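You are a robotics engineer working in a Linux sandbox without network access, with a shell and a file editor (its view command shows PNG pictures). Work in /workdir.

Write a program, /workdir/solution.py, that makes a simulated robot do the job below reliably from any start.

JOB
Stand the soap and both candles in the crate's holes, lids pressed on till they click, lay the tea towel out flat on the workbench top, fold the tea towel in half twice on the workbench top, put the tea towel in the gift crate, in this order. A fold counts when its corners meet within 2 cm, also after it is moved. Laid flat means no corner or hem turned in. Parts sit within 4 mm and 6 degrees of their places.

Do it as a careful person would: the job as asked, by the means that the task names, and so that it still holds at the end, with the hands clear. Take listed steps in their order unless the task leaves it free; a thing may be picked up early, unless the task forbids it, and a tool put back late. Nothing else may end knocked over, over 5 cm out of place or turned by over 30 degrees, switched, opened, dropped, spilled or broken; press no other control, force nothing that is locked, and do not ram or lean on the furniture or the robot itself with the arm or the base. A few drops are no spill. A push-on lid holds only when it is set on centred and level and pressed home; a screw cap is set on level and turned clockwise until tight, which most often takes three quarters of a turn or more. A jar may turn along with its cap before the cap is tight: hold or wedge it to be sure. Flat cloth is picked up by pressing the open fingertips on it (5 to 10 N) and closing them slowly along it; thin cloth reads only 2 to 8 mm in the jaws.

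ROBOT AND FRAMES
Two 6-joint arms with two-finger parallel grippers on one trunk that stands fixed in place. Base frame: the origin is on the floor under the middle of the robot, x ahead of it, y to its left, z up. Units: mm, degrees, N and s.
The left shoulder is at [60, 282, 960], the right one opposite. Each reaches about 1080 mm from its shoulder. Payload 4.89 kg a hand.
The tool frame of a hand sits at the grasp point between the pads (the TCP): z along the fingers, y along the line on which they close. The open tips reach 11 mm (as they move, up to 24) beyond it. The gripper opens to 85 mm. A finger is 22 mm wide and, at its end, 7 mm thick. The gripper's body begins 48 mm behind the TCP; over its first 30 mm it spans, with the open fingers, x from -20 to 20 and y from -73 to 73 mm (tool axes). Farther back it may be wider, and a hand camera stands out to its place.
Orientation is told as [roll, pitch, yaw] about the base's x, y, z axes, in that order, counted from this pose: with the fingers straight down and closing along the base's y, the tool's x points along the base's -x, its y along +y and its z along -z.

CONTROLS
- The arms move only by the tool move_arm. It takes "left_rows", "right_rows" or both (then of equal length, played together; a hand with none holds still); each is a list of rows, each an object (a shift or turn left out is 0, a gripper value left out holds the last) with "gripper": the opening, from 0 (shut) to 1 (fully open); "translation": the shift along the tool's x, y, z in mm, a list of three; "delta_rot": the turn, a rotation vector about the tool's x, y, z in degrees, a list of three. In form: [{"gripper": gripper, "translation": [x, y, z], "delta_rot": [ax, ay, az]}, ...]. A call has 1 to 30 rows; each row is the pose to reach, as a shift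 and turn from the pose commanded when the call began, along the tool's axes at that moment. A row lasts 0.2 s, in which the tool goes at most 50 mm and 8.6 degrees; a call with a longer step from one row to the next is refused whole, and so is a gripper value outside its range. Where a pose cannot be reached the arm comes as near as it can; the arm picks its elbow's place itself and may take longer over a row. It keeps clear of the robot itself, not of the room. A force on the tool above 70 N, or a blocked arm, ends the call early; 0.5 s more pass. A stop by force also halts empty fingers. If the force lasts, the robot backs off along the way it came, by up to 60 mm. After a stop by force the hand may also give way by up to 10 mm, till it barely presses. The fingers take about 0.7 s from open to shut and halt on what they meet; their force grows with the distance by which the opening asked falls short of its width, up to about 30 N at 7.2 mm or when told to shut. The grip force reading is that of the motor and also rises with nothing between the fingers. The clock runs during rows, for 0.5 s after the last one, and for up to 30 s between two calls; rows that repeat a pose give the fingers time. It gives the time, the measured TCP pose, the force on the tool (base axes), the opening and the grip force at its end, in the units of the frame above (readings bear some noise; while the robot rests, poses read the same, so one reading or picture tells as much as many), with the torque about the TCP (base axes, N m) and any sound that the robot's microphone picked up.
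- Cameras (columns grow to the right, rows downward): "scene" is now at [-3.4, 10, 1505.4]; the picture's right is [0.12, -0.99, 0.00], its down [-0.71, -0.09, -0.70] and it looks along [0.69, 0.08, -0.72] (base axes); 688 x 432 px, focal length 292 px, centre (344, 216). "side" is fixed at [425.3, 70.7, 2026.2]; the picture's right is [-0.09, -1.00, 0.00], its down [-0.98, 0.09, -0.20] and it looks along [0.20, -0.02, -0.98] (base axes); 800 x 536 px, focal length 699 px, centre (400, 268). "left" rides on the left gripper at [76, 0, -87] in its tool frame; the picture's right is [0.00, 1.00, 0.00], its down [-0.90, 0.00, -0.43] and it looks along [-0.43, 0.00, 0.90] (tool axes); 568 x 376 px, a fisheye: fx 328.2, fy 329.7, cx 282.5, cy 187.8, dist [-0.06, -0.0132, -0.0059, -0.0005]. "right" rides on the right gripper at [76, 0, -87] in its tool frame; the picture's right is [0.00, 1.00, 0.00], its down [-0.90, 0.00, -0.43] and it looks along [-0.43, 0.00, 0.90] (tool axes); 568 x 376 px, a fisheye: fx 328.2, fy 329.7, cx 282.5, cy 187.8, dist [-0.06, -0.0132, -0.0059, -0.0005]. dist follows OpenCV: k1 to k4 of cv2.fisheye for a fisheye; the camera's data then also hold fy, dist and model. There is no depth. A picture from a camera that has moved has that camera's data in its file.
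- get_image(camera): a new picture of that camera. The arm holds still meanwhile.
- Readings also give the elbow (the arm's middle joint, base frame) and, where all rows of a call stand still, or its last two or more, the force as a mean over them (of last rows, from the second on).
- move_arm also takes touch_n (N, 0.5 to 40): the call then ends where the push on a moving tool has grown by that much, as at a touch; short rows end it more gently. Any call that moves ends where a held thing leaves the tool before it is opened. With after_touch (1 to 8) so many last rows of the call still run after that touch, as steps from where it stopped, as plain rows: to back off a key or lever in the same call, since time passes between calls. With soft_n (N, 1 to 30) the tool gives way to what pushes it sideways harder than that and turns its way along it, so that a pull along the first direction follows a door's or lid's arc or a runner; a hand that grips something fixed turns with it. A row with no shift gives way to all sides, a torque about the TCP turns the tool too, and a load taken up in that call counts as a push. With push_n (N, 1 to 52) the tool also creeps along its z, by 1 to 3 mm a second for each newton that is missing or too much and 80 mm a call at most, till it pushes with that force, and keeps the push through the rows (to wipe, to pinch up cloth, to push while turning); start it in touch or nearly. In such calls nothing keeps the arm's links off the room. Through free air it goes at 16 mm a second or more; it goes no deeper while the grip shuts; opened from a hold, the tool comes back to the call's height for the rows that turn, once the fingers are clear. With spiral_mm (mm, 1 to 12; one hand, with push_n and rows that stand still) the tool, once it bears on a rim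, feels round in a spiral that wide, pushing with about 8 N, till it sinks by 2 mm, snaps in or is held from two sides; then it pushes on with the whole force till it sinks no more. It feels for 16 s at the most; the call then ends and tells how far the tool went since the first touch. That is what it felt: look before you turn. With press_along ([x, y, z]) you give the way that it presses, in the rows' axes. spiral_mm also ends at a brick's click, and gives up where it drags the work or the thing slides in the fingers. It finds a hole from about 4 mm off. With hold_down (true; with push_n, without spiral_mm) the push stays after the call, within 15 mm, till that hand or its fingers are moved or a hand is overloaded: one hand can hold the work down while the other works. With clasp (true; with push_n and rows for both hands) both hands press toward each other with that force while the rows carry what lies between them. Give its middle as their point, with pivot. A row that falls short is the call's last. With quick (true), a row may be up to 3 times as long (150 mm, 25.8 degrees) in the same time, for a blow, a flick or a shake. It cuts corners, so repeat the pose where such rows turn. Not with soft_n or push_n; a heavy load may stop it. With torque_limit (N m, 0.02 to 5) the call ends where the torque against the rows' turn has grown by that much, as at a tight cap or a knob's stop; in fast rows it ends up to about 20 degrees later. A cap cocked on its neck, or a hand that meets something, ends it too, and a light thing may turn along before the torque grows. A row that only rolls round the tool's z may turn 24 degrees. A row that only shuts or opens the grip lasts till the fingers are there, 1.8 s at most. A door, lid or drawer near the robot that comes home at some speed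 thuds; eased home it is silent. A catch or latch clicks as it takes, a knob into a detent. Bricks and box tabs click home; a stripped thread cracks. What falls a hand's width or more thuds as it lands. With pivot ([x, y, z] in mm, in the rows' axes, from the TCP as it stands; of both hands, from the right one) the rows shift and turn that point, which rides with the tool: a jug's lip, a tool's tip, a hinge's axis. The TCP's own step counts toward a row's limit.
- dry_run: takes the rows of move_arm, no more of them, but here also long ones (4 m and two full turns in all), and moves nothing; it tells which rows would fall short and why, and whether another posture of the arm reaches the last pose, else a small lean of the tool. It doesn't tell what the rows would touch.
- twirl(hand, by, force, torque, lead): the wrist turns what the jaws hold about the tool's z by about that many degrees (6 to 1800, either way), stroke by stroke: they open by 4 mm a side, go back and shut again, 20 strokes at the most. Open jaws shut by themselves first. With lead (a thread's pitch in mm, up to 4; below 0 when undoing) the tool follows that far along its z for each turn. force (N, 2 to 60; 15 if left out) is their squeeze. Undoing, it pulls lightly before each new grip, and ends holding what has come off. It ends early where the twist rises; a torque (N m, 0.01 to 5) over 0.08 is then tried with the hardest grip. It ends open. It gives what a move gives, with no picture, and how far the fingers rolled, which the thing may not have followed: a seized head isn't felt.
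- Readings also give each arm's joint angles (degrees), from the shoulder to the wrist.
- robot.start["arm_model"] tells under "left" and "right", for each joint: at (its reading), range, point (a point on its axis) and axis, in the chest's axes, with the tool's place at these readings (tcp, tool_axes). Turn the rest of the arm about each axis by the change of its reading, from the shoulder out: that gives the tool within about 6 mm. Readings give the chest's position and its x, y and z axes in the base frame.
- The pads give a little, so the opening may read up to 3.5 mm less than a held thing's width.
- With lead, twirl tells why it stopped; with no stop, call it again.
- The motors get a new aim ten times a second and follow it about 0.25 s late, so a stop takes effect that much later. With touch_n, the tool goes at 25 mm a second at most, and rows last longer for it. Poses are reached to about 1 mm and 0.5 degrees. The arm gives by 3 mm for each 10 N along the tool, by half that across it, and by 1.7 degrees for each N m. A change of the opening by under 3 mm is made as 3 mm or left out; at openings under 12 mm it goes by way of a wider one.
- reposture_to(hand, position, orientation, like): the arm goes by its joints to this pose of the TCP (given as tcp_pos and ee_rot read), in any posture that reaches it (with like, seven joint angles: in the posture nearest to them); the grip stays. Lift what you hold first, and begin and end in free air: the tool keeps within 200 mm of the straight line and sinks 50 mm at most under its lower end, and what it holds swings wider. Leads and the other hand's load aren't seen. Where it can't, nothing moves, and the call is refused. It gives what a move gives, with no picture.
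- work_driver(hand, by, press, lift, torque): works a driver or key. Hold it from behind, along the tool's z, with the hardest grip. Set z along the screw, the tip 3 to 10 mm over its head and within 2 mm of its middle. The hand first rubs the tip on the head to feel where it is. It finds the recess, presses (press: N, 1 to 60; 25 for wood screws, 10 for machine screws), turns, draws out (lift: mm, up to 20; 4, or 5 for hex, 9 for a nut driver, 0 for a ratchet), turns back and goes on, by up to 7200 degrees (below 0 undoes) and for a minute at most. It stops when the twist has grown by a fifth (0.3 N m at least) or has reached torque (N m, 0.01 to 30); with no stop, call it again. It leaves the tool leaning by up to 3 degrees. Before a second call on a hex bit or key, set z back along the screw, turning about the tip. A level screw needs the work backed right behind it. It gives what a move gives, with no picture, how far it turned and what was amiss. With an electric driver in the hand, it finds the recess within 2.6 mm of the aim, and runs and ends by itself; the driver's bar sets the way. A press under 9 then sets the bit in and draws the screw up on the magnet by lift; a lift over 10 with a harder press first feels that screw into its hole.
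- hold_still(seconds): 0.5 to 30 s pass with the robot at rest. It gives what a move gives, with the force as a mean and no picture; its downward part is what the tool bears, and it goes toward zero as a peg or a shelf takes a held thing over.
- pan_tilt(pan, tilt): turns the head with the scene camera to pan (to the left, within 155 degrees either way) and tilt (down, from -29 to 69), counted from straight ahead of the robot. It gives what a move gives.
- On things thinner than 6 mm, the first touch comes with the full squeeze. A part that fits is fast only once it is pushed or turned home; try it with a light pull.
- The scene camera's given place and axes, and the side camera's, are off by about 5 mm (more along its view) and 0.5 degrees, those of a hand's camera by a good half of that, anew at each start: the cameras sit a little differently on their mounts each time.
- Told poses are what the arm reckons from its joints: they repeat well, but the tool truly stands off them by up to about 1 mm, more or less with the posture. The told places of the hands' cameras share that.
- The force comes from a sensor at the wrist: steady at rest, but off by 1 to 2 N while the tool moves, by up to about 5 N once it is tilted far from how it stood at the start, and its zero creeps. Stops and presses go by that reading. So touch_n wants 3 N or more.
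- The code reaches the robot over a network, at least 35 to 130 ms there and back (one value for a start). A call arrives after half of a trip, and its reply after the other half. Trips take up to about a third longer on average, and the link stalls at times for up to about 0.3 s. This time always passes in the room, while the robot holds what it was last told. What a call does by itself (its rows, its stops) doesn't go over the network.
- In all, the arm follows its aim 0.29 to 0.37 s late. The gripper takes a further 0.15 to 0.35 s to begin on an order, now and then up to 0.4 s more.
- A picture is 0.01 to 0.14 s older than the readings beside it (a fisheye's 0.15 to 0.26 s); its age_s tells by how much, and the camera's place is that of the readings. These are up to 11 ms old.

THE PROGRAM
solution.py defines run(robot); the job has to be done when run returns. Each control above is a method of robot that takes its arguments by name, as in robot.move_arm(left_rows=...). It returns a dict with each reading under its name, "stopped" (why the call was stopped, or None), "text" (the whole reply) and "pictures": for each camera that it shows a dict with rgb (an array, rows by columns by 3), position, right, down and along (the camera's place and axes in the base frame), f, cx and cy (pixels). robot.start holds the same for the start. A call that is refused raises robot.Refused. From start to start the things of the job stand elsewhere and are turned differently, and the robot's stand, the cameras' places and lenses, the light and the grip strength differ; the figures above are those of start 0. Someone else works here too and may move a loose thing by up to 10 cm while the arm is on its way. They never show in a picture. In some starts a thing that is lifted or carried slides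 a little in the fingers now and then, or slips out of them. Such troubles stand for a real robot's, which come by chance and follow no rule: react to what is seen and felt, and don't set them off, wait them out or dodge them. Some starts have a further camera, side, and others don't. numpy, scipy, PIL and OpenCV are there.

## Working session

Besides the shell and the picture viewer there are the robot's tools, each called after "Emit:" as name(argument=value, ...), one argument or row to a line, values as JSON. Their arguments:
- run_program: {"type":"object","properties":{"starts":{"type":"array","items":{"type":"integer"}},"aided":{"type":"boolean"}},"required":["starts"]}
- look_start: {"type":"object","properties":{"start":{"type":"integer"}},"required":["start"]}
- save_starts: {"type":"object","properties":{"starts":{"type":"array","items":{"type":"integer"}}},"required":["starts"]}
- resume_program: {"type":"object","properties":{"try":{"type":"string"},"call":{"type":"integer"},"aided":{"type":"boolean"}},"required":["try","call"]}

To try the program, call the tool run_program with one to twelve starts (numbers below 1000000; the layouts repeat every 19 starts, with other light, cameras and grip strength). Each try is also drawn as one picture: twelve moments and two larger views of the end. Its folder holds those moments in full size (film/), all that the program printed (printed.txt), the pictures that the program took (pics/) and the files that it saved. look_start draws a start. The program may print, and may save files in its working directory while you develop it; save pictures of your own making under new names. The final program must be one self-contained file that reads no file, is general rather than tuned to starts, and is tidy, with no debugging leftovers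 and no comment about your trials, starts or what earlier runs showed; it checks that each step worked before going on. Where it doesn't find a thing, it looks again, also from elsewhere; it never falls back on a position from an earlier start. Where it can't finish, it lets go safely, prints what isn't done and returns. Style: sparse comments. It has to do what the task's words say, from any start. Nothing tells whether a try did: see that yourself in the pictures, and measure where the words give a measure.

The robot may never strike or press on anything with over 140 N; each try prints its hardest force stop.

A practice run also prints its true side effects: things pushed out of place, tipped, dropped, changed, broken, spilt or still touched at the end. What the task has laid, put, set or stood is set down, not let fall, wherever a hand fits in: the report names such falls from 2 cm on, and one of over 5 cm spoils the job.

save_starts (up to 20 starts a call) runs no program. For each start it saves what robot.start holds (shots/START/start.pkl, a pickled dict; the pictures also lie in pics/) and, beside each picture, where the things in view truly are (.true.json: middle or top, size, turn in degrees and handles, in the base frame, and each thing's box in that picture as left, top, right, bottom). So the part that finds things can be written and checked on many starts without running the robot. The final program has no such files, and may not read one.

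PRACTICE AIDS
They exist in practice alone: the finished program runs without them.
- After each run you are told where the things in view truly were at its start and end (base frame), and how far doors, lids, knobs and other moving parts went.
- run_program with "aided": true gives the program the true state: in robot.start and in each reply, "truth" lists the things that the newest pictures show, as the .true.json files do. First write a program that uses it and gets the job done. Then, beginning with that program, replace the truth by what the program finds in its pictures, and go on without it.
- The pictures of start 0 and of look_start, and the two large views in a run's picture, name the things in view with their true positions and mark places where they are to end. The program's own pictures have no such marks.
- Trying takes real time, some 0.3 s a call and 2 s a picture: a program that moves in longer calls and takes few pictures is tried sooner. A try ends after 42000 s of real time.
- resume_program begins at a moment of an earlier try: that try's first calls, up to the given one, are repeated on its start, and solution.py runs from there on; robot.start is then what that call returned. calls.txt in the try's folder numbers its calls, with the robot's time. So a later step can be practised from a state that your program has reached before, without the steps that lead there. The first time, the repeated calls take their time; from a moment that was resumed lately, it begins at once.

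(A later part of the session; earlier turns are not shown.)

```bash
cd /workdir; cat src/g_towel.py
```

```text
# ---------------------------------------------------------------- handling the towel

class ClothHands:
    """Pinches up the towel, carries it and sets it down."""

    def __init__(self, arms, packer):
        self.arms, self.packer, self.bench = arms, packer, arms.bench
        self.held = {}

    def left_end(self):
        return min(self.packer.crate.rim()[0][:, 1].min(), self.bench.right + 700)

    def cloth_in(self, shot):
        if shot is None:
            return None
        rim = self.packer.crate.box((0, 0), (160, 160), 0).rim(40)[0]
        shot.hide([at(xy, z) for xy in rim for z in (BENCH_TOP, Crate.RIM + 5)])
        for part in self.packer.packed():
            shot.hide(part.hull())
        cloth = Cloth(shot, self.bench)
        return cloth if cloth.found else None

    def see(self, hand, xy, away, yaw=0.0, spread=45):
        return self.cloth_in(self.arms.look(hand, at(xy, self.bench.top), away, yaw, spread, gap=0.0))

    def survey(self, *views):
        """Looks over the free part of the bench, and from other places if the towel is not seen."""
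        front, right = self.bench.front, self.bench.right
        for hand, x, y, away in (*views, ("right", 176, self.left_end() - right - 290, 560), ("right", 176, 220, 480),
                                 ("left", 176, 480, 520)):
            self.packer.park(OTHER[hand])
            cloth = self.see(hand, (front + x, right + y), away, spread=15)
            if cloth:
                TW(self.arms, "survey", hand)
                return cloth
        raise Trouble("the towel was not found")

    def check_holds(self):
        if any(self.arms.gap(hand) < 1.0 for hand in self.held):
            raise Trouble("the towel slipped out")

    def gather(self, hands, force):
        """Presses the open fingertips on the cloth and slowly shuts them."""
        arms = self.arms
        for _ in range(6):
            arms.call("move_arm", **{hand + "_rows": [{}] * 5 for hand in hands}, push_n=force)
            shares = [*np.linspace(1, 0, 2 + int(max(map(arms.gap, hands)) / 7))[1:], 0, 0]
            if not arms.fingers({hand: [share * arms.gap(hand) for share in shares] for hand in hands}, push_n=force):
                return
            LOG("cut", [arms.gap(hand) for hand in hands], arms.state["stopped"][:60])
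        raise Trouble("the fingers did not get along the towel")

    def pinch_pose(self, hand, corner, widest):
        """The most upright pose that pinches a corner with both fingertips on the bench, its opening and its turn."""
        options, pinches = [], corner.pinches()
        for k, (xy, way, width) in enumerate(pinches):
            askew = range(-widest, widest + 1, 15) if k == len(pinches) - 1 else (0,)
            for turn, flip, pitch in itertools.product(askew, (0, 180), (0, 10, -10, 20, -20, 30, -30, 40, -40)):
                r = tool(bearing(way) + turn + flip, pitch)
                options.append((50 * k + abs(turn) + 0.2 * flip + 0.7 * abs(pitch),
                                tips_on(at(xy, self.bench.top + 3), r, width), r, width, turn + flip))
        costs, p, r, widths, turns = map(np.array, zip(*sorted(options, key=lambda option: option[0])))
        room = np.minimum(*(self.arms.room(hand, p + lift * UP, r, self.arms.pose(OTHER[hand])) for lift in (-6, 60)))
        for k in np.flatnonzero(room > 12)[:6]:
            if self.arms.route({hand: (p[k] + 60 * UP, r[k])}) is not None:
                return p[k], r[k], widths[k], turns[k]
        return None

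    def look_closer(self, hand, corner):
        """The corner as the hand sees it from right above; the same one, if that is no news."""
        cloth = self.cloth_in(self.arms.shot(hand))
        if cloth is None:
            return corner
        seen = cloth.corner_near(corner.tip, 25)
        LOG("take", hand, corner.tip - [self.bench.front, self.bench.right], corner.true, seen.true, seen.tip - corner.tip)
        if dist(seen.tip, corner.tip) > 30:
            raise Trouble("the towel is not where it was")
        if not seen.true or seen.inward @ corner.inward < 0.5:
            return corner
        return corner if corner.true and dist(seen.tip, corner.tip) < 3 and seen.edge @ corner.edge > 0.98 else seen

    def take(self, hand, corner, widest=45):
        """Pinches up a corner; tells whether there is room for that."""
        arms = self.arms
        for attempt in range(4):
            pose = self.pinch_pose(hand, corner, widest)
            if pose is None:
                LOG("no pose", corner.tip - [self.bench.front, self.bench.right], corner.inward)
                return False
            p, r, width, turn = pose
            arms.travel({hand: (p + 60 * UP, r, width)}, settle=3)
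            aimed, corner = corner, self.look_closer(hand, corner)
            if corner is not aimed and attempt < 2:
                continue
            arms.move({hand: (p + 6 * UP, r)}, step=15)
            self.gather([hand], 7 + attempt)
            LOG("pinched", hand, width, turn, round(angle_between(r, stood_up(r))), arms.gap(hand))
            if arms.gap(hand) >= 1.0:
                self.held[hand] = turn
                return True
            arms.rise(hand, 50)
        raise Trouble("the towel could not be pinched")

    def touch_poses(self, strokes):
        """For each hand the most upright turn in which its shut fingers can wipe from one point to another."""
        options = sorted((abs(pitch) + abs(roll) + 0.05 * abs(yaw), yaw, pitch, roll) for yaw in range(-90, 91, 30)
                         for pitch in (0, 10, 20, 30) for roll in (0, -15, 15, -30, 30))
        r = np.array([tool(0, pitch, roll) @ turned(UP, -yaw) for _, yaw, pitch, roll in options])
        for inward in (0, 30, 60):
            paths = {hand: np.array([[tips_on(at(xy - [0, SIDE[hand] * inward], self.bench.top + z), each, 0.0) for each in r]
                                     for xy, z in ((start, 50), (start, 0), (end, 0), (end, 50))])
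                     for hand, (start, end) in strokes.items()}
            fitting = {hand: np.flatnonzero(np.min([self.arms.room(hand, p, r) for p in path], axis=0) > 10)[:25]
                       for hand, path in paths.items()}
            for picks in sorted(itertools.product(*fitting.values()), key=sum):
                steps = [{hand: (paths[hand][i, k], r[k], 0.0) for hand, k in zip(strokes, picks)} for i in range(4)]
                if min(map(self.arms.clearance, steps)) > 10:
                    return steps
        raise Trouble("there is no room to smooth the towel")

    def wipe(self, strokes, force=5.0):
        """Sets the fingertips on the cloth and draws it along."""
        arms = self.arms
        above, start, end, _ = self.touch_poses(strokes)
        arms.travel(above, settle=2)
        arms.move({hand: (p + 5 * UP, r) for hand, (p, r, _) in start.items()}, step=15)
        arms.fingers({hand: [0.0] * 5 for hand in strokes}, push_n=force)
        rows = arms.plan([{hand: (arms.pos(hand) + end[hand][0] - start[hand][0], arms.rot(hand)) for hand in strokes}], 6)
        arms.play(rows + rows[-1:] * 2, push_n=force)
        LOG("wiped", [(arms.pos(h) - end[h][0]).round(1).tolist() for h in strokes], [arms.force(h).round().tolist() for h in strokes])
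        arms.move({hand: (arms.pos(hand) + 45 * UP, arms.rot(hand)) for hand in strokes}, step=15)

    def draw_back(self, cloth, back, *views):
        """Draws a towel that hangs over the front by its back corners, till they are that far in; gives it as seen then."""
        front = self.bench.front
        for _ in range(3):
            if (cloth.outline[:, 0] < front + 8).sum() < 30 or cloth.outline[:, 0].max() > front + back + 8:
                break
            strokes = {}
            for hand in HANDS:
                end = cloth.end_toward(heading(45 * SIDE[hand]))
                half = cloth.outline[SIDE[hand] * (cloth.outline[:, 1] - cloth.middle[1]) > 80]
                start = end.tip + 32 * end.inward
                strokes[hand] = start, start + [front + back - half[:, 0].max(initial=end.tip[0]), 4 * SIDE[hand]]
            LOG("draw back", *[np.array(s) - [self.bench.front, self.bench.right] for s in strokes.values()])
            self.wipe(strokes)
            cloth = self.survey(*views)
        return cloth

    def grip(self, hand):
        return self.arms.pos(hand) + GRIP * self.arms.rot(hand)[:, 2]

    def holding(self, hand, point, inward, dip):
        """The pose that has the pinch at a point, with the held corner's cloth leading inward and dipping."""
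        r = turned(at(normal(heading(inward)), 0), dip) @ tool(inward + self.held[hand])
        return np.asarray(point, float) - GRIP * r[:, 2], r

    def carry(self, waypoints, step=25.0, free_end=True, settle=0):
        arms = self.arms
        rows = arms.bend(arms.plan(waypoints, step, 7.0), free_end)
        if rows is None:
            raise Trouble("there is no room to carry the towel")
        rows = arms.plan(rows, 1.5 * step, 8.0)
        stopped = arms.play(rows + rows[-1:] * settle)
        if stopped:
            raise Trouble(stopped)
        self.check_holds()

    def both(self, x, y, height, span):
        """Both pinches in a line, with its middle at y."""
        return {hand: self.holding(hand, [x, y + SIDE[hand] * span / 2, self.bench.top + height], -SIDE[hand] * 90, 10)
                for hand in HANDS}

    def shake(self, times):
        poses = {hand: self.arms.pose(hand) for hand in self.held}
        rows = [{hand: (p + lift * UP, r) for hand, (p, r) in poses.items()} for lift in [40, -40] * times + [0] * 5]
        if self.arms.is_clear(rows, 8.0):
            self.arms.play(rows, quick=True)
        self.check_holds()

    def put_down(self, *hands):
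        """Lowers what the hands hold onto the bench, well away from its front edge, and lets go."""
        arms, bench = self.arms, self.bench
        for hand in hands:
            if arms.gap(hand) < 1.0 and hand in self.held:
                self.let_go(hand)
        hands = [hand for hand in hands if hand in self.held]
        if not hands:
            return
        grips = {hand: self.grip(hand) for hand in hands}
        if max(grip[2] for grip in grips.values()) > bench.top + 30:
            spots = {hand: [np.clip(grip[0], bench.front + 220, bench.front + 290),
                            np.clip(grip[1], bench.right + 100, self.left_end() - 50)] for hand, grip in grips.items()}
            for high in (True, False):
                with contextlib.suppress(Trouble):
                    self.carry([{hand: (at(spots[hand], z) - GRIP * r[:, 2], r) for hand in hands
                                 for z, r in [(grips[hand][2], arms.rot(hand)) if high else
                                              (bench.top + 20, stood_up(arms.rot(hand)))]}])
        self.let_go(*hands)

    def let_go(self, *hands):
        self.arms.fingers({hand: [15.0, 30.0, 45.0, 45.0] for hand in hands})
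        for hand in hands:
            self.held.pop(hand, None)
            self.arms.rise(hand, 80, 20)


class Spreader(ClothHands):
    """Lays the towel out flat, to the right of the crate."""

    afresh = again = 0

    def take_any(self, cloth, attempt):
        """Gets the right hand on a true corner, or else on some end; draws the heap out if it lies too near the side."""
        corners = sorted((c for c in cloth.corners if c.true), key=lambda c: 0.1 * c.tip[0] - c.run)
        if attempt % 3 < 2 and any(self.take("right", corner, 90) for corner in corners[attempt % 3:] + corners[:1]):
            return True
        rim = cloth.outline[cloth.real][::30]
        spots = [cloth.rim_at(tip) for tip in rim[np.argsort(-rim @ heading(90 + 25 * (attempt % 3)))][:8]]
        if cloth.middle[1] > self.bench.right + 200:
            return any(self.take("right", spot, 90) for spot in spots)
        for hand, spot in ((hand, spot) for hand in ("right", "left") for spot in spots):
            self.packer.park(OTHER[hand])
            if self.take(hand, spot, 90):
                r = self.arms.rot(hand)
                self.carry([{hand: (at(xy, self.bench.top + z) - GRIP * r[:, 2], r)} for xy, z in (
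                    (self.grip(hand), 25), ([self.bench.front + 220, self.bench.right + 430], 25))], 20)
                self.let_go(hand)
                break
        return False

    def hang(self):
        """Hangs the towel from the right hand; gives how far it hangs down."""
        arms, bench = self.arms, self.bench
        arms.rise("right", 50, 20)
        top = np.array([bench.front + 175, bench.right + 330, bench.top + 570])
        half = at((self.grip("right") + top) / 2, bench.top + 240)
        self.carry([{"right": self.holding("right", point, 90, 40)} for point in (half, top)], 30)
        self.shake(3)
        for yaw, pitch in ((-88, 52), (-80, 52), (-88, 40), (-75, 40)):
            r = tool(yaw, pitch)
            p = at(top[:2] - 370 * heading(yaw), bench.top + 270) - r @ CAMERA_AT
            if arms.clearance({"left": (p, r)}) > 15 and arms.route({"left": (p, r)}) is not None:
                arms.travel({"left": (p, r, FULL_GAP)}, settle=4)
                end = hanging_end(arms.shot("left"), bench, top)
                TW(arms, "hang")
                LOG("end", None if end is None else end - [bench.front, bench.right, bench.top])
                self.packer.park("left")
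                self.check_holds()
                if end is not None:
                    return top[2] - end[2]
        return TOWEL_LONG

    def trail(self, length):
        """Skims the hanging towel's lowest corner over the bench till it comes to lie open; gives that corner."""
        bench = self.bench
        x, first, last = bench.front + 175, self.left_end() - 70, bench.right + 130
        for inward in (90, 55, 125):
            for legs in ((first, 60), (first, 30)), ((last + 85, -55), (last, -115)):
                self.carry([{"right": self.holding("right", [x, y, bench.top + length + up], inward, 40)}
                            for y, up in legs], 22, settle=4)
            TW(self.arms, "trail")
            cloth = self.see("left", (x, last + 150), 360)
            if cloth is None:
                raise Trouble("the towel's end was not found")
            end = cloth.end_toward(heading(90), 25)
            LOG("lowest", end.tip - [bench.front, bench.right], end.true, end.run)
            if end.true or inward == 125:
                return end
            self.packer.park("left")

    def take_diagonal(self):
        """From any hold of the right hand to a hand on each of two opposite corners."""
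        for _ in range(3):
            length = self.hang()
            hand = "left" if length > 455 else "right"
            end = self.trail((length + 515) / 2 if hand == "left" else length)
            if hand == "right":
                self.packer.park("left")
                self.put_down("right")
            if not self.take(hand, end, 60):
                raise Trouble("there is no room to take the towel's end")
            if hand == "left":
                return
        raise Trouble("no corner of the towel was caught")

    def stretch(self):
        """Lifts both held corners and draws them apart till the cloth stays taut; gives the span."""
        arms, bench = self.arms, self.bench
        span = np.clip(dist(*map(self.grip, HANDS)), 370, 410) - 20
        for hand in HANDS:
            if arms.pos(hand)[2] < bench.top + 60:
                arms.rise(hand, 40, 20)
        self.carry([self.both(bench.front + 170, bench.right + 200 + span / 2, 350, span)], settle=2)
        way, last = unit(self.grip("left") - self.grip("right")), 0.0
        for _ in range(4):
            p, r = arms.pose("left")
            taut = arms.move({"left": (p + (585 - dist(*map(self.grip, HANDS))) * way, r)}, step=4, touch_n=5)
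            span = dist(*map(self.grip, HANDS))
            LOG("span", span, bool(taut), [arms.force(hand).round().tolist() for hand in HANDS], [arms.gap(h) for h in HANDS])
            if not taut:
                raise Trouble("the towel slipped out")
            arms.move({"left": (arms.pos("left") - 16 * way, r)})
            self.shake(2)
            if span < last + 8 or span > 520:
                break
            last = span
        return span

    def change_corner(self, span):
        """Lays the doubled towel down, and moves one hand on to the corner of its upper half."""
        front, y = self.bench.front, self.left_end() - 29 - max(span, 480) / 2
        self.carry([self.both(front + x, y + aside, height, span - 18)
                    for x, aside, height in ((50, 60, 320), (60, 40, 240), (160, 0, 150), (300, 0, 60))], 22, settle=2)
        cloth = self.cloth_in(self.arms.shot("scene"))
        TW(self.arms, "laid")
        if cloth is None or not cloth.real.any():
            raise Trouble("the towel's corners were not seen")
        tips = cloth.tips(y)
        if dist(*tips.values()) > 390:
            raise Trouble("the towel shows a long edge")
        hand = cloth.upper_tip(tips)
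        self.put_down(hand)
        cloth = self.see(hand, tips[hand] + [20, 0], 330)
        LOG("apex", hand, tips[hand] - [front, y])
        if cloth is None or not self.take(hand, cloth.corner_near(cloth.tips(y)[hand], 50)):
            raise Trouble("the towel's corner was not found")

    @staticmethod
    def long_edges(cloth):
        """The right and left corners of long edges that lie open across the bench, the front one first."""
        true = sorted((c for c in cloth.corners if c.run > 55), key=lambda c: c.tip[1])
        return sorted(((a, b) for a, b in itertools.combinations(true, 2) if 370 < dist(a.tip, b.tip) < TOWEL_LONG + 12
                       and min(a.edge @ unit(b.tip - a.tip), b.edge @ unit(a.tip - b.tip), a.hem @ b.hem,
                               unit(b.tip - a.tip)[1]) > 0.7), key=lambda pair: pair[0].tip[0])

    def take_long_edge(self, right, left):
        if max(right.tip[0], left.tip[0]) > self.bench.front + 290:
            spots = {hand: c.tip + 35 * c.edge + 100 * c.hem for hand, c in zip(HANDS, (left, right))}
            self.wipe({hand: (xy, xy - [75, 0]) for hand, xy in spots.items()})
            right, left = [(right, left), *self.long_edges(self.survey())][-1]
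        if not (self.take("right", right, 15) and self.take("left", left, 15)):
            raise Trouble("there is no room to take the towel")

    def lay(self, span):
        """Skims the hanging towel toward the robot and lays it down; if it lies open, with the held edge over the front."""
        arms, front, y = self.arms, self.bench.front, self.left_end() - 300

        def draw(*points):
            self.carry([self.both(front + x, y, height, span - 9) for x, height in points], 18, settle=4)

        draw((345, 325), (345, 293))
        TW(arms, "before")
        draw((195, 245), (20, 50), (-36, 4))
        cloth = self.cloth_in(arms.shot("scene"))
        TW(arms, "midlay")
        if cloth is None or not cloth.reaches_back(front + 225, y, span - 20):
            draw((0, 40), (90, 25))
        arms.fingers({hand: [15.0, 30.0, 45.0, 45.0, 45.0] for hand in HANDS})
        self.held.clear()
        self.carry([{hand: (arms.pos(hand) + [-20, 0, 70], arms.rot(hand)) for hand in HANDS}], 20)

    def open_out(self, diagonal):
        """From a hold of both hands, corner by corner till the towel can be laid open."""
        for _ in range(3):
            span = self.stretch()
            if span < 340:
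                break
            if span < 490 and not diagonal:
                return self.lay(span)
            self.change_corner(span)
            diagonal = False
        raise Trouble("the hands are not on a long edge")

    def spread(self):
        """Works on the towel till it is seen to lie flat; gives its frame."""
        while self.arms.state["t"] < TIME_LIMIT:
            cloth = self.survey()
            try:
                if np.ptp(cloth.outline[:, 1]) > 340:
                    cloth = self.draw_back(cloth, 342)
                frame = Frame(cloth)
                if frame.shows(0):
                    self.again = 0
                    return frame
                edges = self.long_edges(cloth) if cloth.area > 0.4 * TOWEL_LONG * TOWEL_SHORT else []
                if edges and self.again < 3:
                    self.again += 1
                    self.take_long_edge(*edges[(self.again - 1) % len(edges)])
                    self.open_out(False)
                else:
                    self.afresh, self.again = self.afresh + 1, 0
                    if self.take_any(cloth, self.afresh - 1):
                        self.take_diagonal()
                        self.open_out(True)
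            except Trouble:
                TW(self.arms, "trouble")
                self.put_down(*self.held)
        raise Trouble("the towel could not be laid flat")
```

```bash
cd /workdir; cat src/h_fold.py
```

```text
# ---------------------------------------------------------------- folding the towel

class Line:
    """A line across the cloth, its ends named by the hands that take them; the cloth trails toward body."""

    def __init__(self, right, left, side=1):
        self.ends = {"right": np.asarray(right, float), "left": np.asarray(left, float)}
        self.middle, self.length = (self.ends["right"] + self.ends["left"]) / 2, dist(right, left)
        self.way, self.side = unit(self.ends["left"] - self.ends["right"]), side
        self.body, self.yaw = -side * normal(self.way), bearing(self.way)

    def moved(self, middle, yaw):
        half = self.length / 2 * heading(yaw)
        return Line(np.asarray(middle) - half, np.asarray(middle) + half, self.side)


@dataclasses.dataclass
class Drape:
    """How the cloth is taken at a line, and how it hangs and is laid down."""
    width: float
    depth: float
    aside: float
    stored: float
    tilts: tuple
    sweep: tuple
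    free: float = 0.0
    floor: float = 0.0
    drag: float = 0.0
    skim: float = 0.0
    clear: float = 25.0


FIRST_FOLD = Drape(48, depth=3, aside=20, stored=24, tilts=(35, 25, 15, 0), sweep=((30, 16), (40, 70)),
                   free=TOWEL_LONG / 2 - 24, drag=120, skim=140)
SECOND_FOLD = Drape(FULL_GAP, depth=28, aside=26, stored=26, tilts=(0, -10, -20), sweep=((6, 8), (42, 14), (48, 70)))
INTO_CRATE = Drape(FULL_GAP, depth=34, aside=26, stored=35, tilts=(24, 12, 0), sweep=((26, 8), (30, 70)),
                   free=135, floor=6, drag=14, skim=45, clear=70)


class Move:
    """Both hands on the ends of a line, each pinch closing across it, from there to a goal."""

    def __init__(self, drape, line, goal, dips, turns):
        self.drape, self.line, self.goal, self.dips, self.turns = drape, line, goal, dips, turns
        self.tilting, self.slack = None, 0.0

    def poses(self, line, depth, z, tilt=0.0, gap=0.0, dips=None):
        """The poses with the fingertips that far toward the cloth's side, and tilted to point at it."""
        poses = {}
        for hand, dip, turn in zip(HANDS, dips or self.dips, self.turns):
            inward = -SIDE[hand] * line.way
            r = (turned(at(normal(line.body), 0), -tilt) @ turned(at(normal(inward), 0), dip)
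                 @ tool(bearing(inward) + turn))
            xy = line.ends[hand] + (self.drape.aside - self.slack * (hand == "right")) * inward + depth * line.body
            poses[hand] = tips_on(at(xy, BENCH_TOP + z), r, gap), r, gap
        return poses

    def taking(self):
        """From above the line down to the pinch."""
        return [self.poses(self.line, self.drape.depth, z, 0.0, self.drape.width) for z in (60, 16, -2)]

    def lifting(self):
        return [self.poses(self.line, self.drape.depth, z) for z in (30, self.drape.free + self.drape.clear)]

    def trailing(self, first_tilt, last_tilt, dips):
        """From hanging free, by a flat glide that sweeps the hems back, down to the crease on the goal."""
        d = self.drape
        run, low = d.free + d.drag, d.free + 8 - 0.28 * d.skim
        rest = run - d.skim
        return [self.poses(self.goal, d.stored + ahead, d.floor + z, first_tilt + k * (last_tilt - first_tilt), 0.0, dips)
                for ahead, z, k in ((run, d.free + d.clear - d.floor, 0), (run, d.free + 8, 0), (rest, low, 0.3),
                                    (0.44 * rest, 0.52 * low, 0.7), (0.11 * rest, 0.16 * low + 8, 1), (0, 10, 1))]

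    def plan(self, arms):
        """Finds the descent with the most tilt at its end; gives that tilt, or None if the arms have no room."""
        def fit(steps):
            return all(arms.clearance(step) > 10 for step in steps)

        d, taking, end = self.drape, self.taking(), self.poses(self.goal, 0, 0)
        if not fit(taking) or any(abs(arms.swing_and_spin(hand, *taking[-1][hand][:2], *end[hand][:2])[1]) > 150
                                  for hand in HANDS):
            return None
        near = [(self.dips[0] + a, self.dips[1] + b) for a, b in ((0, 0), (10, 0), (0, 10), (-10, 0), (0, -10))]
        for last, dips in itertools.product(d.tilts, near):
            if fit([self.poses(self.goal, d.stored - out, d.floor + z, last, 0.0, dips) for out, z in ((0, 8), (26, 40))]):
                for first in (0, 12, 24, 36):
                    self.tilting = first, last, dips
                    if fit(self.trailing(*self.tilting)):
                        return last
        return None


class EdgeMove(Move):
    """The same for an edge that stands out over the bench's front, taken with one finger under all its layers."""

    UPRIGHT = -20

    def under(self, depth, z, slant, gap=FULL_GAP):
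        """The poses with the lower fingertips that far in from the edge."""
        run, rise = gap / 2 * heading(slant)
        return self.poses(self.line, depth + run, z + rise, slant, gap)

    def taking(self):
        """Round the edge and up under it; then the fingers near each other and stand it up."""
        depth = self.drape.depth
        return ([self.under(*step) for step in ((-14, 40, 33), (-14, -31, 33), (depth, -43, 44), (depth, -20, 44))]
                + [self.under(depth, 3, 35, gap) for gap in np.linspace(FULL_GAP, 20, 10)]
                + [self.poses(self.line, depth + 10, 14, self.UPRIGHT, 20.0)])

    def shutting(self):
        """The outer fingers close on the inner ones, which would else drag the cloth along."""
        return [self.poses(self.line, self.drape.depth + 20 - gap / 2, 14, self.UPRIGHT, gap) for gap in (14.0, 8.0, 0.0, 0.0, 0.0)]

    def lifting(self):
        return [self.poses(self.line, depth, z) for depth, z in ((57, 32), (115, 165), (135, 210))]


class OverMove(EdgeMove):
    """Takes that edge over to the opposite one, on a path that leaves the lower half where it lies."""

    def lifting(self):
        return [self.poses(self.line, 55, 28)]

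    def trailing(self, first_tilt, last_tilt, dips):
        stored, middle = self.drape.stored, dist(self.line.middle, self.goal.middle) / 2
        return [self.poses(self.goal, depth, z, last_tilt - k * first_tilt, 0.0, dips) for depth, z, k in (
            (middle, middle - 45, 1), (stored + 70, 75, 0.6), (stored + 20, 30, 0), (stored, 10, 0))]


class Folder(ClothHands):
    """Folds the flat towel twice, and lays it in the crate."""

    DIPS = sorted(itertools.product(range(-30, 31, 10), repeat=2), key=lambda dips: math.hypot(*dips))
    slack = 0.0

    def choose(self, drape, ways, kind=Move):
        """Of several lines with their goals, the move with the hands most nearly upright: its cost, and the move."""
        best = (np.inf, None)
        for dips, (k, (line, goal)) in itertools.product(self.DIPS, enumerate(ways)):
            for turns in itertools.product((0, 180), repeat=2):
                cost, move = 2 * k + math.hypot(*dips), kind(drape, line, goal, dips, turns)
                tilt = move.plan(self.arms) if cost < best[0] else None
                if tilt is not None:
                    best = min(best, (cost + 1.2 * (drape.tilts[0] - tilt), move), key=lambda option: option[0])
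        return best

    def check_place(self, cloth, hands=HANDS):
        """Makes sure by the hands' cameras that the towel still lies where it was seen."""
        edges = np.concatenate([cloth.edges_in(self.arms.shot(hand)) for hand in hands])
        LOG("edges", len(edges), round(float(edges.mean()), 2))
        if edges.sum() < 0.7 * len(edges):
            raise Trouble("the towel is not where it was")

    def approach(self, move, cloth):
        """Brings the hands over the line; gives the steps from there to the pinch."""
        if move is None:
            raise Trouble("there is no room to move the towel")
        LOG("line", round(move.line.yaw), move.turns, move.dips, move.tilting)
        for hand in HANDS:
            self.packer.park(hand)
        first, *rest = move.taking()
        self.arms.travel(first, settle=3)
        self.check_place(cloth)
        return rest

    def hang_up(self, move):
        """Lifts the pinched line, and takes up the slack between the hands."""
        arms, self.held = self.arms, dict.fromkeys(HANDS, 0)
        TW(arms, "pinch", "right")
        self.check_holds()
        self.carry(move.lifting() + move.trailing(*move.tilting)[:1], 18, settle=4)
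        p, r = arms.pose("right")
        arms.play(arms.plan([{"right": (p - at(20 * move.goal.way, 0), r)}], 1.5), touch_n=3)
        move.slack = max((p - arms.pos("right"))[:2] @ move.goal.way - 4, 0.0)
        LOG("slack", (p - arms.pos("right"))[:2] @ move.goal.way, [arms.force(hand).round(1).tolist() for hand in HANDS], [arms.gap(hand) for hand in HANDS])
        TW(arms, "hung", "right")

    def lay_down(self, move):
        """Brings the held line down on its goal, and sweeps the fingers off it."""
        arms = self.arms
        self.carry(move.trailing(*move.tilting), 14, free_end=False, settle=2)
        TW(arms, "down", "right")
        arms.fingers({hand: [14.0, 26.0, 26.0] for hand in HANDS})
        self.held.clear()
        self.carry([{hand: (arms.pos(hand) + at(-out * move.goal.body, up), arms.rot(hand)) for hand in HANDS}
                    for out, up in move.drape.sweep], 8)

    def move_edge(self, move, cloth):
        steps = self.approach(move, cloth)
        self.arms.move(*steps[:2], step=5, settle=1, touch_n=8)
        self.arms.move(*steps[2:], step=5, swing=5, settle=2)
        TW(self.arms, "stood", "right")
        self.arms.play(move.shutting())
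        self.hang_up(move)
        self.lay_down(move)

    def handy_y(self):
        """Where along the bench both hands get at the folded towel best."""
        return max(self.bench.right + 330, min(self.left_end() - 190, -110))

    def draw_to_edge(self, frame, drape):
        """Slides the towel till its front edge stands out over the bench's; gives that edge, the back one and the towel."""
        line, deep = Line(frame.corners[0], frame.corners[3]), frame.sides[[0, 2]].mean()
        edge = line.moved([self.bench.front - drape.depth - 6, max(line.middle[1], self.handy_y())], 90)
        for _ in range(3):
            inside = max(58, self.bench.front + 22 - line.middle[0])
            self.wipe({hand: [each.ends[hand] - 25 * SIDE[hand] * each.way + inside * each.body for each in (line, edge)]
                       for hand in HANDS})
            frame = Frame(self.survey(("right", 0.55 * deep, edge.middle[1] - self.bench.right, 280 + 0.6 * deep)))
            back = Line(frame.corners[1], frame.corners[2])
            line = line.moved(back.middle - deep * back.body, line.yaw + wrap(frame.yaw() - line.yaw))
            LOG("edge", line.middle - edge.middle, line.yaw, back.length - edge.length)
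            if abs(back.length - edge.length) > 14 or dist(line.middle, edge.middle) > 110:
                break
            if abs(line.middle[0] - edge.middle[0]) < 6 and abs(line.yaw - 90) < 3:
                return edge.moved([edge.middle[0], line.middle[1]], 90), edge.moved(back.middle, back.yaw), frame.cloth
        raise Trouble("the towel did not slide to the edge")

    def fold_once(self, frame):
        """Pinches both ends of the middle line at once, and trails the hanging halves down."""
        lines = {0: Line(frame.middle(3), frame.middle(1)), 180: Line(frame.middle(1), frame.middle(3), -1)}
        move = self.choose(FIRST_FOLD, [(line, line.moved([self.bench.front + 178, self.bench.right + y], yaw))
                                        for y in (500, 460, 420) for yaw, line in lines.items()])[1]
        self.arms.move(self.approach(move, frame.cloth)[0], step=15)
        self.gather(HANDS, 10)
        self.hang_up(move)
        self.lay_down(move)

    def fold_again(self, frame):
        """Takes both layers by the front edge, and lays that on the back edge."""
        edge, back, cloth = self.draw_to_edge(frame, SECOND_FOLD)
        self.move_edge(self.choose(SECOND_FOLD, [(edge, Line(*back.ends.values(), -1))], OverMove)[1], cloth)

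    def folded(self, times):
        """The towel's frame, if it is seen to be folded that often with its corners together."""
        views = [("right", 170, 370, 420)] * (times == 2)
        frame = Frame(self.draw_back(self.survey(*views), 220 if times == 2 else 344, *views))
        if not frame.shows(times, self.slack) or times == 2 and frame.cloth.creased():
            raise Trouble("the towel does not lie as it should")
        return frame

    def turn_round(self, frame):
        """Spins the folded towel by half a turn under the open fingertips."""
        arms, bench, yaw = self.arms, self.bench, frame.yaw() - 90
        shares = (0, *np.linspace(0, 1, 5), 1)
        spots = [frame.corners.mean(0), *[(bench.front + 165, self.handy_y())] * 5, (bench.front + 125, self.handy_y())]
        for start, way in itertools.product((0, 180, 90, -90), (1, -1)):
            path = [{"right": (tips_on(at(xy, bench.top + 8), r, FULL_GAP), r)} for xy, share in zip(spots, shares)
                    for r in [tool(yaw + start + share * (180 * way - yaw))]]
            spins = [arm_posture("right", *step["right"])[2] for step in path]
            if min(map(arms.clearance, path)) > 10 and abs(np.diff(spins)).max() < 90:
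                break
        else:
            raise Trouble("there is no room to turn the towel")
        p, r = path[0]["right"]
        arms.travel({"right": (p + 70 * UP, r, FULL_GAP)}, settle=3)
        self.check_place(frame.cloth, ["right"])
        arms.move(path[0], step=15)
        arms.press("right", 8, 5)
        rows = arms.plan([{"right": (at(step["right"][0], arms.pos("right")[2]), step["right"][1])} for step in path[1:]], 6, 4)
        arms.play(rows + rows[-1:] * 2, push_n=8)
        arms.rise("right", 45, 15)

    def way_into(self, line, crate):
        """The towel's line with its goal in a crate, which is taken to stand there from now on."""
        self.packer.crate, room = crate, crate.compartment()
        self.bench.loose = crate.walls() + self.packer.packed()
        yaw = line.yaw + wrap(room.yaw - line.yaw, 180)
        return [(line, line.moved(room.xy + 78 * heading(yaw + 90), yaw))]

    def put_in_crate(self, frame):
        """Takes the folded towel by its open edge, with the four corners in one hand, and lays it in the compartment."""
        packer = self.packer
        if frame.cloth.print_middle()[1] < frame.cloth.middle[1]:
            self.turn_round(frame)
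            frame = self.folded(2)
        crate, (edge, _, cloth) = packer.crate, self.draw_to_edge(frame, INTO_CRATE)
        spare = crate.rim()[0][:, 1].min() - edge.ends["left"][1] - 50
        spots = (Crate(crate.xy - [0, by], crate.yaw) for by in (0, 50, 100, 150) if by < spare)
        spot = next((spot for spot in spots if self.choose(INTO_CRATE, self.way_into(edge, spot), EdgeMove)[0] < 32), crate)
        LOG("bring", spot.xy - crate.xy)
        packer.crate = crate
        packer.park("right")
        packer.slide_crate(spot, 20)
        self.move_edge(self.choose(INTO_CRATE, self.way_into(edge, packer.crate), EdgeMove)[1], cloth)

    def seen_in_crate(self):
        """The towel, if it is seen in or about the compartment."""
        packer = self.packer
        packer.park("right")
        packer.look_at_crate()
        room = packer.crate.compartment()
        shot = self.arms.look("left", at(room.xy, Crate.FLOOR), 360, gap=0.0)
        TW(self.arms, "packed", "left")
        cloth = shot and Cloth(packer.without_packed(shot, *packer.filled), Bench(self.bench.front, room.xy[1] - 200, Crate.FLOOR + 6))
        return cloth if cloth and cloth.found and (room.beside(cloth.points) < 0).mean() > 0.2 else None

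    def is_packed(self, cloth):
        return Frame(cloth).shows(2, self.slack + 4) and self.packer.crate.compartment().beside(cloth.outline).max() < 8

    def take_out(self, cloth):
        """Lifts the towel out of the crate and puts it on the bench."""
        arms, bench, room = self.arms, self.bench, self.packer.crate.compartment()
        spot = min(cloth.points[ndimage.binary_erosion(cloth.mask, iterations=12)[cloth.mask][::7]], key=lambda xy: dist(xy, room.xy))
        if not self.take("left", Corner(spot - [0, 38], heading(90)), 90):
            raise Trouble("there is no room to take the towel out of the crate")
        self.carry([{"left": self.holding("left", at(xy, bench.top + z), 90, 0)} for xy, z in (
            ([bench.front + 170, spot[1]], 200), ([bench.front + 170, spot[1]], 470), ([bench.front + 170, bench.right + 400], 470))])
        self.put_down("left")
```

```bash
cd /workdir; python3 dev/story.py 055 | cut -c1-900; cat dev/exp_common*; cat dev/mk.sh dev/full.sh; cat /tmp/body.py
```

```text
21 
    228 c115 H29 t2 S547 X S409 Lc156(12,92,287,301) o200[7,11] Fc184:318/424,14,17 !stopped_in_row_14_(right_han Fc199:318/420,9,11 S444 Lc224(17,23,275,281) o248[10,15] Fc252:329/476,3,3 FOLD FOLD !towel_does_not_lie_as_it 
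    703 c328 H14 !towel's_end_was_not_foun 
    795 c367 H176 n3 n12 t2 
    907 c404 H28 n90 t2 S524 X S432 Lc454(20,70,276,281) o235[-3,17] S468 Lc486(13,15,284,287) o284[-10.5,2] S472 Lc518(1,17,288,292) o289[4,10] !towel_could_not_be_laid_ !time_is_up
22 
    215 c113 H34 n41 n59 n56 S501 X S429 Lc170(18,22,277,281) o290[25,34] Fc198:328/477,3,4 FOLD FOLD !towel_does_not_lie_as_it 
    590 c274 H18 t2 S571 X S436 Lc316(18,28,277,278) o301[31,37] Fc344:327/473,3,4 FOLD !towel_does_not_lie_as_it 
    852 c390 H192 n5 n3 n1 
    954 c425 H25 n4 t13 S583 !towel_slipped_out 
    1072 c469 H107 t30 S513 X S465 Lc513(55,187,211,276) o335[-38,-10] !towel_could_not_be_laid_ !time_is_up
25 
    242 c126 H28 t13 S546 X S428 Lc168(27,32,282,294) o312[2.3,25] Fc196:325/478,2,3 FOLD !towel_does_not_lie_as_it 
    512 c242 H165 t6 
    579 c267 H28 t0 S530 X S439 Lc310(26,104,283,287) o326[-24,28] 
    731 c332 H39 t1 S532 X S437 Lc375(28,162,282,287) o325[-38,27] S463 Lc407(13,14,289,289) o360[4,16] Fc435:326/478,4,6 FOLD FOLD FOLD
29 
    192 c99 H11 t4 S549 X S450 Lc140(18,25,273,281) o322[26.6,31] Fc168:327/476,5,8 S458 Lc191(15,21,270,276) o336[28,32] Fc210:327/476,4,7 FOLD FOLD FOLD 
    763 c341 H91 t4 
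    829 c364 H21 n45 n41 n31 S532 X S448 Lc419(21,39,276,287) o320[19.6,29] Fc447:327/479,20,28 S474 Lc468(21,39,265,275) o354[26,31] Fc487:327/476,19,27 S466 Lc508(20,40,263,274) o339[26,30] !towel_could_not_be_laid_ !time_is_up
31 
    223 c114 H36 n35 n24 n37 
    336 c150 H30 t4 S475 X S431 Lc193(22,171,268,277) o291[-38,-1] S461 Lc225(13,15,281,292) o332[9,21] Fc244:327/474,3,3 FOLD FOLD !towel_does_not_lie_as_it 
    789 c347 H13 n70 n66 n51 
    901 c383 H121 t2 
    960 c407 H31 n24 n2 n25 S536 X S437 Lc464(24,78,277,281) o301[-19,25] S465 Lc496(19,42,289,292) o337[-10,14] !towel_could_not_be_laid_ !time_is_up
32 
    234 c114 H31 n28 n41 t4 S544 X S416 Lc172(16,18,280,284) o205[22,24] Fc200:328/477,2,4 FOLD FOLD FOLD
33 
    228 c114 H44 n4 t3 S546 X S415 Lc163(25,30,256,277) o299[4,14] Fc191:326/476,20,28 S461 Lc212(15,42,270,278) o356[2,10] Fc231:326/480,21,30 S458 Lc254(15,38,270,277) o353[11,14.4] Fc273:327/476,20,27 S458 Lc296(13,40,272,278) o356[11,14] Fc315:328/476,21,29 
    729 c328 H23 t3 S552 X S364 Lc370(32,100,246,287) o236[-23,2] 
    888 c392 H8 t77 S484 X S439 Lc435(33,144,284,287) o331[-38,7] 
    1041 c456 H15 t4 S584 !towel_slipped_out 
    1133 c491 H28 t2 S558 X S449 Lc533(26,80,273,283) o342[2,15] !towel_could_not_be_laid_ !time_is_up
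34 
    245 c122 H36 t43 S479 X S422 Lc167(19,28,277,299) o275[23,34] Fc195:328/478,3,4 FOLD !towel_does_not_lie_as_it 
    521 c242 H33 n92 n96 t2 S553 X S443 Lc297(19,24,277,280) o302[33,38] Fc325:328/478,4,5 FOLD !towel_does_not_lie_as_it 
    837 c371 H197 t3 
    898 c393 H23 n56 t2 !towel_slipped_out 
    1008 c434 H27 n49 n50 t84 S462 X S449 Lc498(123,227,251,295) o314[-38,-38] !towel_could_not_be_laid_ !time_is_up
35 
    191 c102 H16 t1 
    249 c126 H32 t3 S537 X S444 Lc167(16,23,278,284) o309[9,18] Fc195:328/475,4,5 FOLD !stopped_in_row_4_(left_hand) Fc215:320/420,34,8 !towel_does_not_lie_as_it Fc228:321/420,34,9 S467 Lc249(11,13,270,282) o340[11,16.8] Fc277:328/476,2,2 FOLD !towel_does_not_lie_as_it 
    718 c332 H9 n145 n150 n154 
    826 c368 H181 t2 
    899 c393 H36 n10 n4 n4 !no_corner_of_towel_was_c 
    1059 c456 H43 t4 S546 X S400 Lc499(21,70,276,305) o257[-20,12] !towel_could_not_be_laid_ !time_is_up
36 
    230 c117 H36 t1 
    289 c139 H39 t49 S526 X S449 Lc180(28,133,277,283) o279[-38,4.7] 
    439 c201 H80 t4 S534 X S428 Lc243(25,32,276,283) o255[13,19] Fc262:315/470,14,24 
    604 c273 H45 t3 S545 X S376 Lc314(11,41,275,295) o186[-30,14.4] 
    753 c338 H67 t2 S537 X S442 Lc379(30,44,276,282) o273[11,17] Fc407:327/475,20,29 S461 Lc428(17,41,270,279) o292[10,18] Fc447:326/475,20,28 S462 Lc468(17,41,269,279) o298[9.9,17.1] Fc487:326/476,20,29 S462 Lc508(19,43,271,277) o297[8,17] !towel_could_not_be_laid_ !time_is_up
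37 
    232 c118 H24 t2 S532 X S440 Lc163(11,20,281,290) o272[17,24] Fc191:328/476,2,4 FOLD FOLD !towel_does_not_lie_as_it !towel_does_not_lie_as_it 
    606 c284 H116 n210 n226 n200 
    717 c320 H206 t9 
    776 c342 H22 !towel's_end_was_not_foun 
    841 c368 H164 n11 n11 n6 
    949 c403 H9 !towel's_end_was_not_foun !towel_could_not_be_pinch Fc455:349/512,161,144 !towel_could_not_be_pinch !towel_could_not_be_pinch !towel_could_not_be_laid_ !time_is_up
38 
    232 c116 H36 n27 t29 S484 X S421 Lc166(20,29,278,295) o256[18,28] Fc194:329/477,3,4 FOLD FOLD FOLD
import time
ARMS=[]
def LOG(*a):
    f=lambda v: np.round(v,1).tolist() if isinstance(v,(np.ndarray,float,np.floating)) else v
    print('%.0f'%ARMS[0].state.get('t',0),'c%d'%ARMS[0].n,*[f(v) for v in a],file=open('log.txt','a'))
_init=Trouble.__init__
def _logged(self,*a): _init(self,*a); LOG('TROUBLE',*a)
Trouble.__init__=_logged
class XArms(Arms):
    dt=0;n=0
    def __init__(self,robot): super().__init__(robot); ARMS.append(self)
    def call(self,name,**kw):
        t=time.time(); o=super().call(name,**kw); self.dt=time.time()-t
        self.n=getattr(self,'n',0)+1
        return o
    def shot(self,camera):
        sh=super().shot(camera)
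        self.n+=1; self.k=self.n
        import pickle
        pickle.dump((sh,getattr(self,'bench',None)),open('shot%03d.pkl'%self.k,'wb')) if 0 else pickle.dump(dict(sh=dict(sh.__dict__),bench=self.bench and (self.bench.front,self.bench.right)),open('shot%03d.pkl'%self.k,'wb'))
        return sh
    def show(s,tag,hs=HANDS):
        o=s.state
        print(tag,'t',o.get('t'),'real %.0f'%s.dt,('STOP '+o['stopped'][:70]) if o.get('stopped') else '',*[(h[0],o[h+'_tcp_pos'],o[h+'_wrist_force'],o[h+'_finger_gap']) for h in hs],flush=True)
    def tw(s,cam='scene',tag=''):
        o=s.robot.get_image(camera=cam)
        t=[t for t in o['truth'] if t['name']=='tea towel']
        if t: print('   towel',tag,str(t[0]['own_corners']).replace('.0',''),t[0]['lies_open'],t[0]['top_z'],flush=True)
        return np.array(t[0]['own_corners']) if t else None
def setup(robot):
    a=XArms(robot)
    T=robot.start.get('truth') or []
    if not any(t['name']=='workbench top' for t in T): T=robot.get_image(camera='scene')['truth']
    b=[t for t in T if t['name']=='workbench top'][0]
    a.bench=Bench(b['top'][0]-229.5,b['top'][1]-590,740.0)
    a.truth=T
    return a
def lean_for(a,hand,p,yaws,pitches=(0,10,-10,20,-20,30,-30,40,-40,50),margin=15,alone=True):
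    for pt in pitches:
        for y in yaws:
            if a.clearance({hand:(p,tool(y,pt))},alone)>margin: return y,pt
    raise Trouble('no lean %s %s %s'%(hand,p,yaws))
def tcp_for(xy,z,R,gap):
    """TCP so that the tips' lowest edge is at xy,z"""
    x=R[:,0]; e=-11*x*np.clip(x[2]/0.15,-1,1)
    return at(xy,z)-tip_reach(gap)*R[:,2]-e
def pinch(a,hand,xy,R,g=55,push=7,pics=True,n=8):
    p=tcp_for(xy,743,R,g)
    a.move({hand:(p+[0,0,60],R,g)})
    if pics: a.tw(hand)
    a.move({hand:(p,R,g)},step=20)
    a.fingers({hand:[g]*3+list(np.linspace(g,0,n+1)[1:])},push_n=push); a.show('pinched',[hand])
    if pics: a.tw(hand)
CAM_AT=np.array([76.0,0,-87]); CAM_AX=np.array([-0.4307,0,0.9025])
def look_pose(target,d,yaw,pitch):
    R=tool(yaw,pitch); return np.asarray(target,float)-R@(CAM_AT+d*CAM_AX),R
def thing(T,name): return [t for t in T if t['name']==name and 'centre' in t]
def TW(a,tag,cam='scene'):
    o=a.robot.get_image(camera=cam); a.n+=1
    cv2.imwrite('v%03d_%s.jpg'%(a.n,tag),o['pictures'][cam]['rgb'][:,:,::-1])
    t=[t for t in o.get('truth',[]) if t['name']=='tea towel']
    B=a.bench
    if t: LOG('TW',tag,(np.array(t[0]['own_corners'])-[B.front,B.right,740]).round().astype(int).tolist(),t[0]['lies_open'],t[0]['top_z']-740)
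    return np.array(t[0]['own_corners'])[:,:2] if t else None
def keep(a,P,**kw):
    import pickle
    return dict(bench=(float(a.bench.front),float(a.bench.right)),crate=np.round([*P.crate.xy,P.crate.yaw],1).tolist(),mounts={h:m.round(2).tolist() for h,m in a.mounts.items()},**kw)
def guarded(f):
    def run(robot):
        try: f(robot)
        except Exception as e:
            import traceback
            LOG('CRASH',repr(e)[:200],' '.join('%s:%d'%(q.name,q.lineno) for q in traceback.extract_tb(e.__traceback__)))
    return run
def restore(robot,st,n=0):
    a=XArms(robot); a.n=n; a.bench=Bench(*st['bench'],740.0); a.mounts={h:np.array(m) for h,m in st['mounts'].items()}
    P=Packer(a); P.crate=Crate(st['crate'][:2],st['crate'][2]); a.bench.loose=P.crate.walls()
    return a,P
#!/bin/bash
# experiment build: mk.sh < body
cd /workdir; cat $(ls src/[a-y]_*.py) dev/exp_common.py - > solution.py; python3 -m py_compile solution.py; date
#!/bin/bash
# full build with logging: full.sh [extra.py]
cd /workdir; cat $(ls src/[a-z]_*.py) dev/exp_common.py > solution.py
echo 'Arms=XArms; run=guarded(run)' >> solution.py; [ -n "$1" ] && cat $1 >> solution.py; python3 -m py_compile solution.py; date
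ST={'bench':(420.0,-428.0),'crate':[618.4,365.1,90.4],'mounts':{'left':[0.38,3.2,6.0,0.07,0.13,-0.08],'right':[-1.59,0.73,-0.17,-0.16,0.17,0.13]}}
def main(robot):
    a,P=restore(robot,ST,209)
    for k in P.filled: P.filled[k]=[True]*len(P.filled[k])
    a.bench.loose=P.crate.walls()+P.packed()
    F=Folder(a,P)
    fr=Frame(F.survey()); LOG(fr.shows(1))
    F.fold_again(fr)
    F.slack=10
    fr=F.folded(2)
    F.put_in_crate(fr)
    cl=F.seen_in_crate()
    LOG('packed',cl and F.is_packed(cl), cl and P.crate.compartment().beside(cl.outline).max())
run=guarded(main)
```

```bash
cd /workdir; cat dev/pm.py dev/seg.py; ls runs/055_start33 runs/055_start33/pics | head -60
```

```text
import sys,glob,cv2,numpy as np,re
# pm.py cols width run:c,c ...
cols,w=int(sys.argv[1]),int(sys.argv[2]); ims=[]
for a in sys.argv[3:]:
    r,ks=a.split(':')
    for k in ks.split(','):
        f=sorted(glob.glob('/workdir/runs/%s/v*.jpg'%r),key=lambda x:abs(int(re.findall(r'/v(\d+)_',x)[0])-int(k)))[0]
        ims.append(cv2.putText(cv2.resize(cv2.imread(f),(w,w*2//3),interpolation=cv2.INTER_AREA),r[-2:]+' '+f.split('/')[-1][1:-4],(5,20),0,0.6,(0,255,0),2))
while len(ims)%cols: ims.append(ims[0]*0)
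cv2.imwrite('/workdir/viz/m.png',np.vstack([np.hstack(ims[i:i+cols]) for i in range(0,len(ims),cols)]))
import sys,re
# seg.py run c0 c1 [pattern]
L=open('/workdir/runs/%s/log.txt'%sys.argv[1]).read().splitlines()
for l in L:
    n=int(l.split()[1][1:])
    if int(sys.argv[2])<=n<=int(sys.argv[3]) and (len(sys.argv)<5 or re.search(sys.argv[4],l)): print(re.sub(r'\.0\b','',l).replace(', ',',')[:150])
runs/055_start33:
calls.txt
film
film.png
log.txt
pics
printed.txt
shot001.pkl
shot004.pkl
shot007.pkl
shot009.pkl
shot011.pkl
shot013.pkl
shot016.pkl
shot018.pkl
shot022.pkl
shot027.pkl
shot029.pkl
shot033.pkl
shot038.pkl
shot040.pkl
shot044.pkl
shot051.pkl
shot053.pkl
shot057.pkl
shot066.pkl
shot068.pkl
shot072.pkl
shot083.pkl
shot085.pkl
shot088.pkl
shot090.pkl
shot092.pkl
shot100.pkl
shot103.pkl
shot106.pkl
shot113.pkl
shot120.pkl
shot127.pkl
shot129.pkl
shot141.pkl
shot148.pkl
shot150.pkl
shot166.pkl
shot172.pkl
shot181.pkl
shot190.pkl
shot193.pkl
shot198.pkl
shot215.pkl
shot221.pkl
shot230.pkl
shot233.pkl
shot238.pkl
shot240.pkl
shot257.pkl
shot263.pkl
shot272.pkl
shot275.pkl
shot280.pkl
```

```bash
cd /workdir; python3 dev/seg.py 055_start33 185 235; python3 dev/pm.py 3 640 055_start33:163,191,212,214,231,254
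```

```text
411 c186 wiped [[0.5,-0.1,1.5],[0.8,-0.9,2.7]] [[-2,-3,6],[-1,3,3]]
420 c191 TW survey [[338,90,1],[298,534,1],[12,562,3],[14,92,1]] 1 10
420 c191 frame [14.6,91] [325.9,481,327.5,476] skew 0.2 stray 19.7 blunt 28.2
424 c193 take right [16.6,91.9] True False [1.2,2.7]
435 c196 pinched right 42 0 30 3.2
439 c198 take left [12.6,566.8] True True [1.1,-2.3]
446 c201 pinched left 42 0 0 2.4
457 c205 span 461.5 True [[0,-2,-1],[0,3,-0]] [2.4,2.4]
462 c208 span 461.4 True [[-0,-3,-0],[0,3,0]] [2.4,2.4]
471 c212 TW before [[372,110,15],[334,560,42],[352,584,278],[352,108,270]] 0.1 304
480 c216 TW midlay [[232,100,1],[202,544,1],[-32,582,-12],[-42,116,-19]] 0.9 18
480 c216 open 356 [2,10]
492 c222 TW survey [[230,102,1],[198,544,1],[-10,576,-78],[-18,114,-82]] 0.8 10
492 c222 draw back [[187.1,554.1],[289.7,558.1]] [[210.7,124.5],[313.7,120.5]]
503 c226 wiped [[0.2,-1.4,1.6],[0.5,-0.9,3.5]] [[-2,-2,6],[-1,3,4]]
512 c231 TW survey [[336,106,1],[298,546,1],[18,584,2],[10,112,1]] 1 12
512 c231 frame [12,110.5] [326.3,480.2,326.2,479.7] skew 3.1 stray 21.4 blunt 29.5
516 c233 take right [12.5,112.5] True False [4.1,2.2]
```

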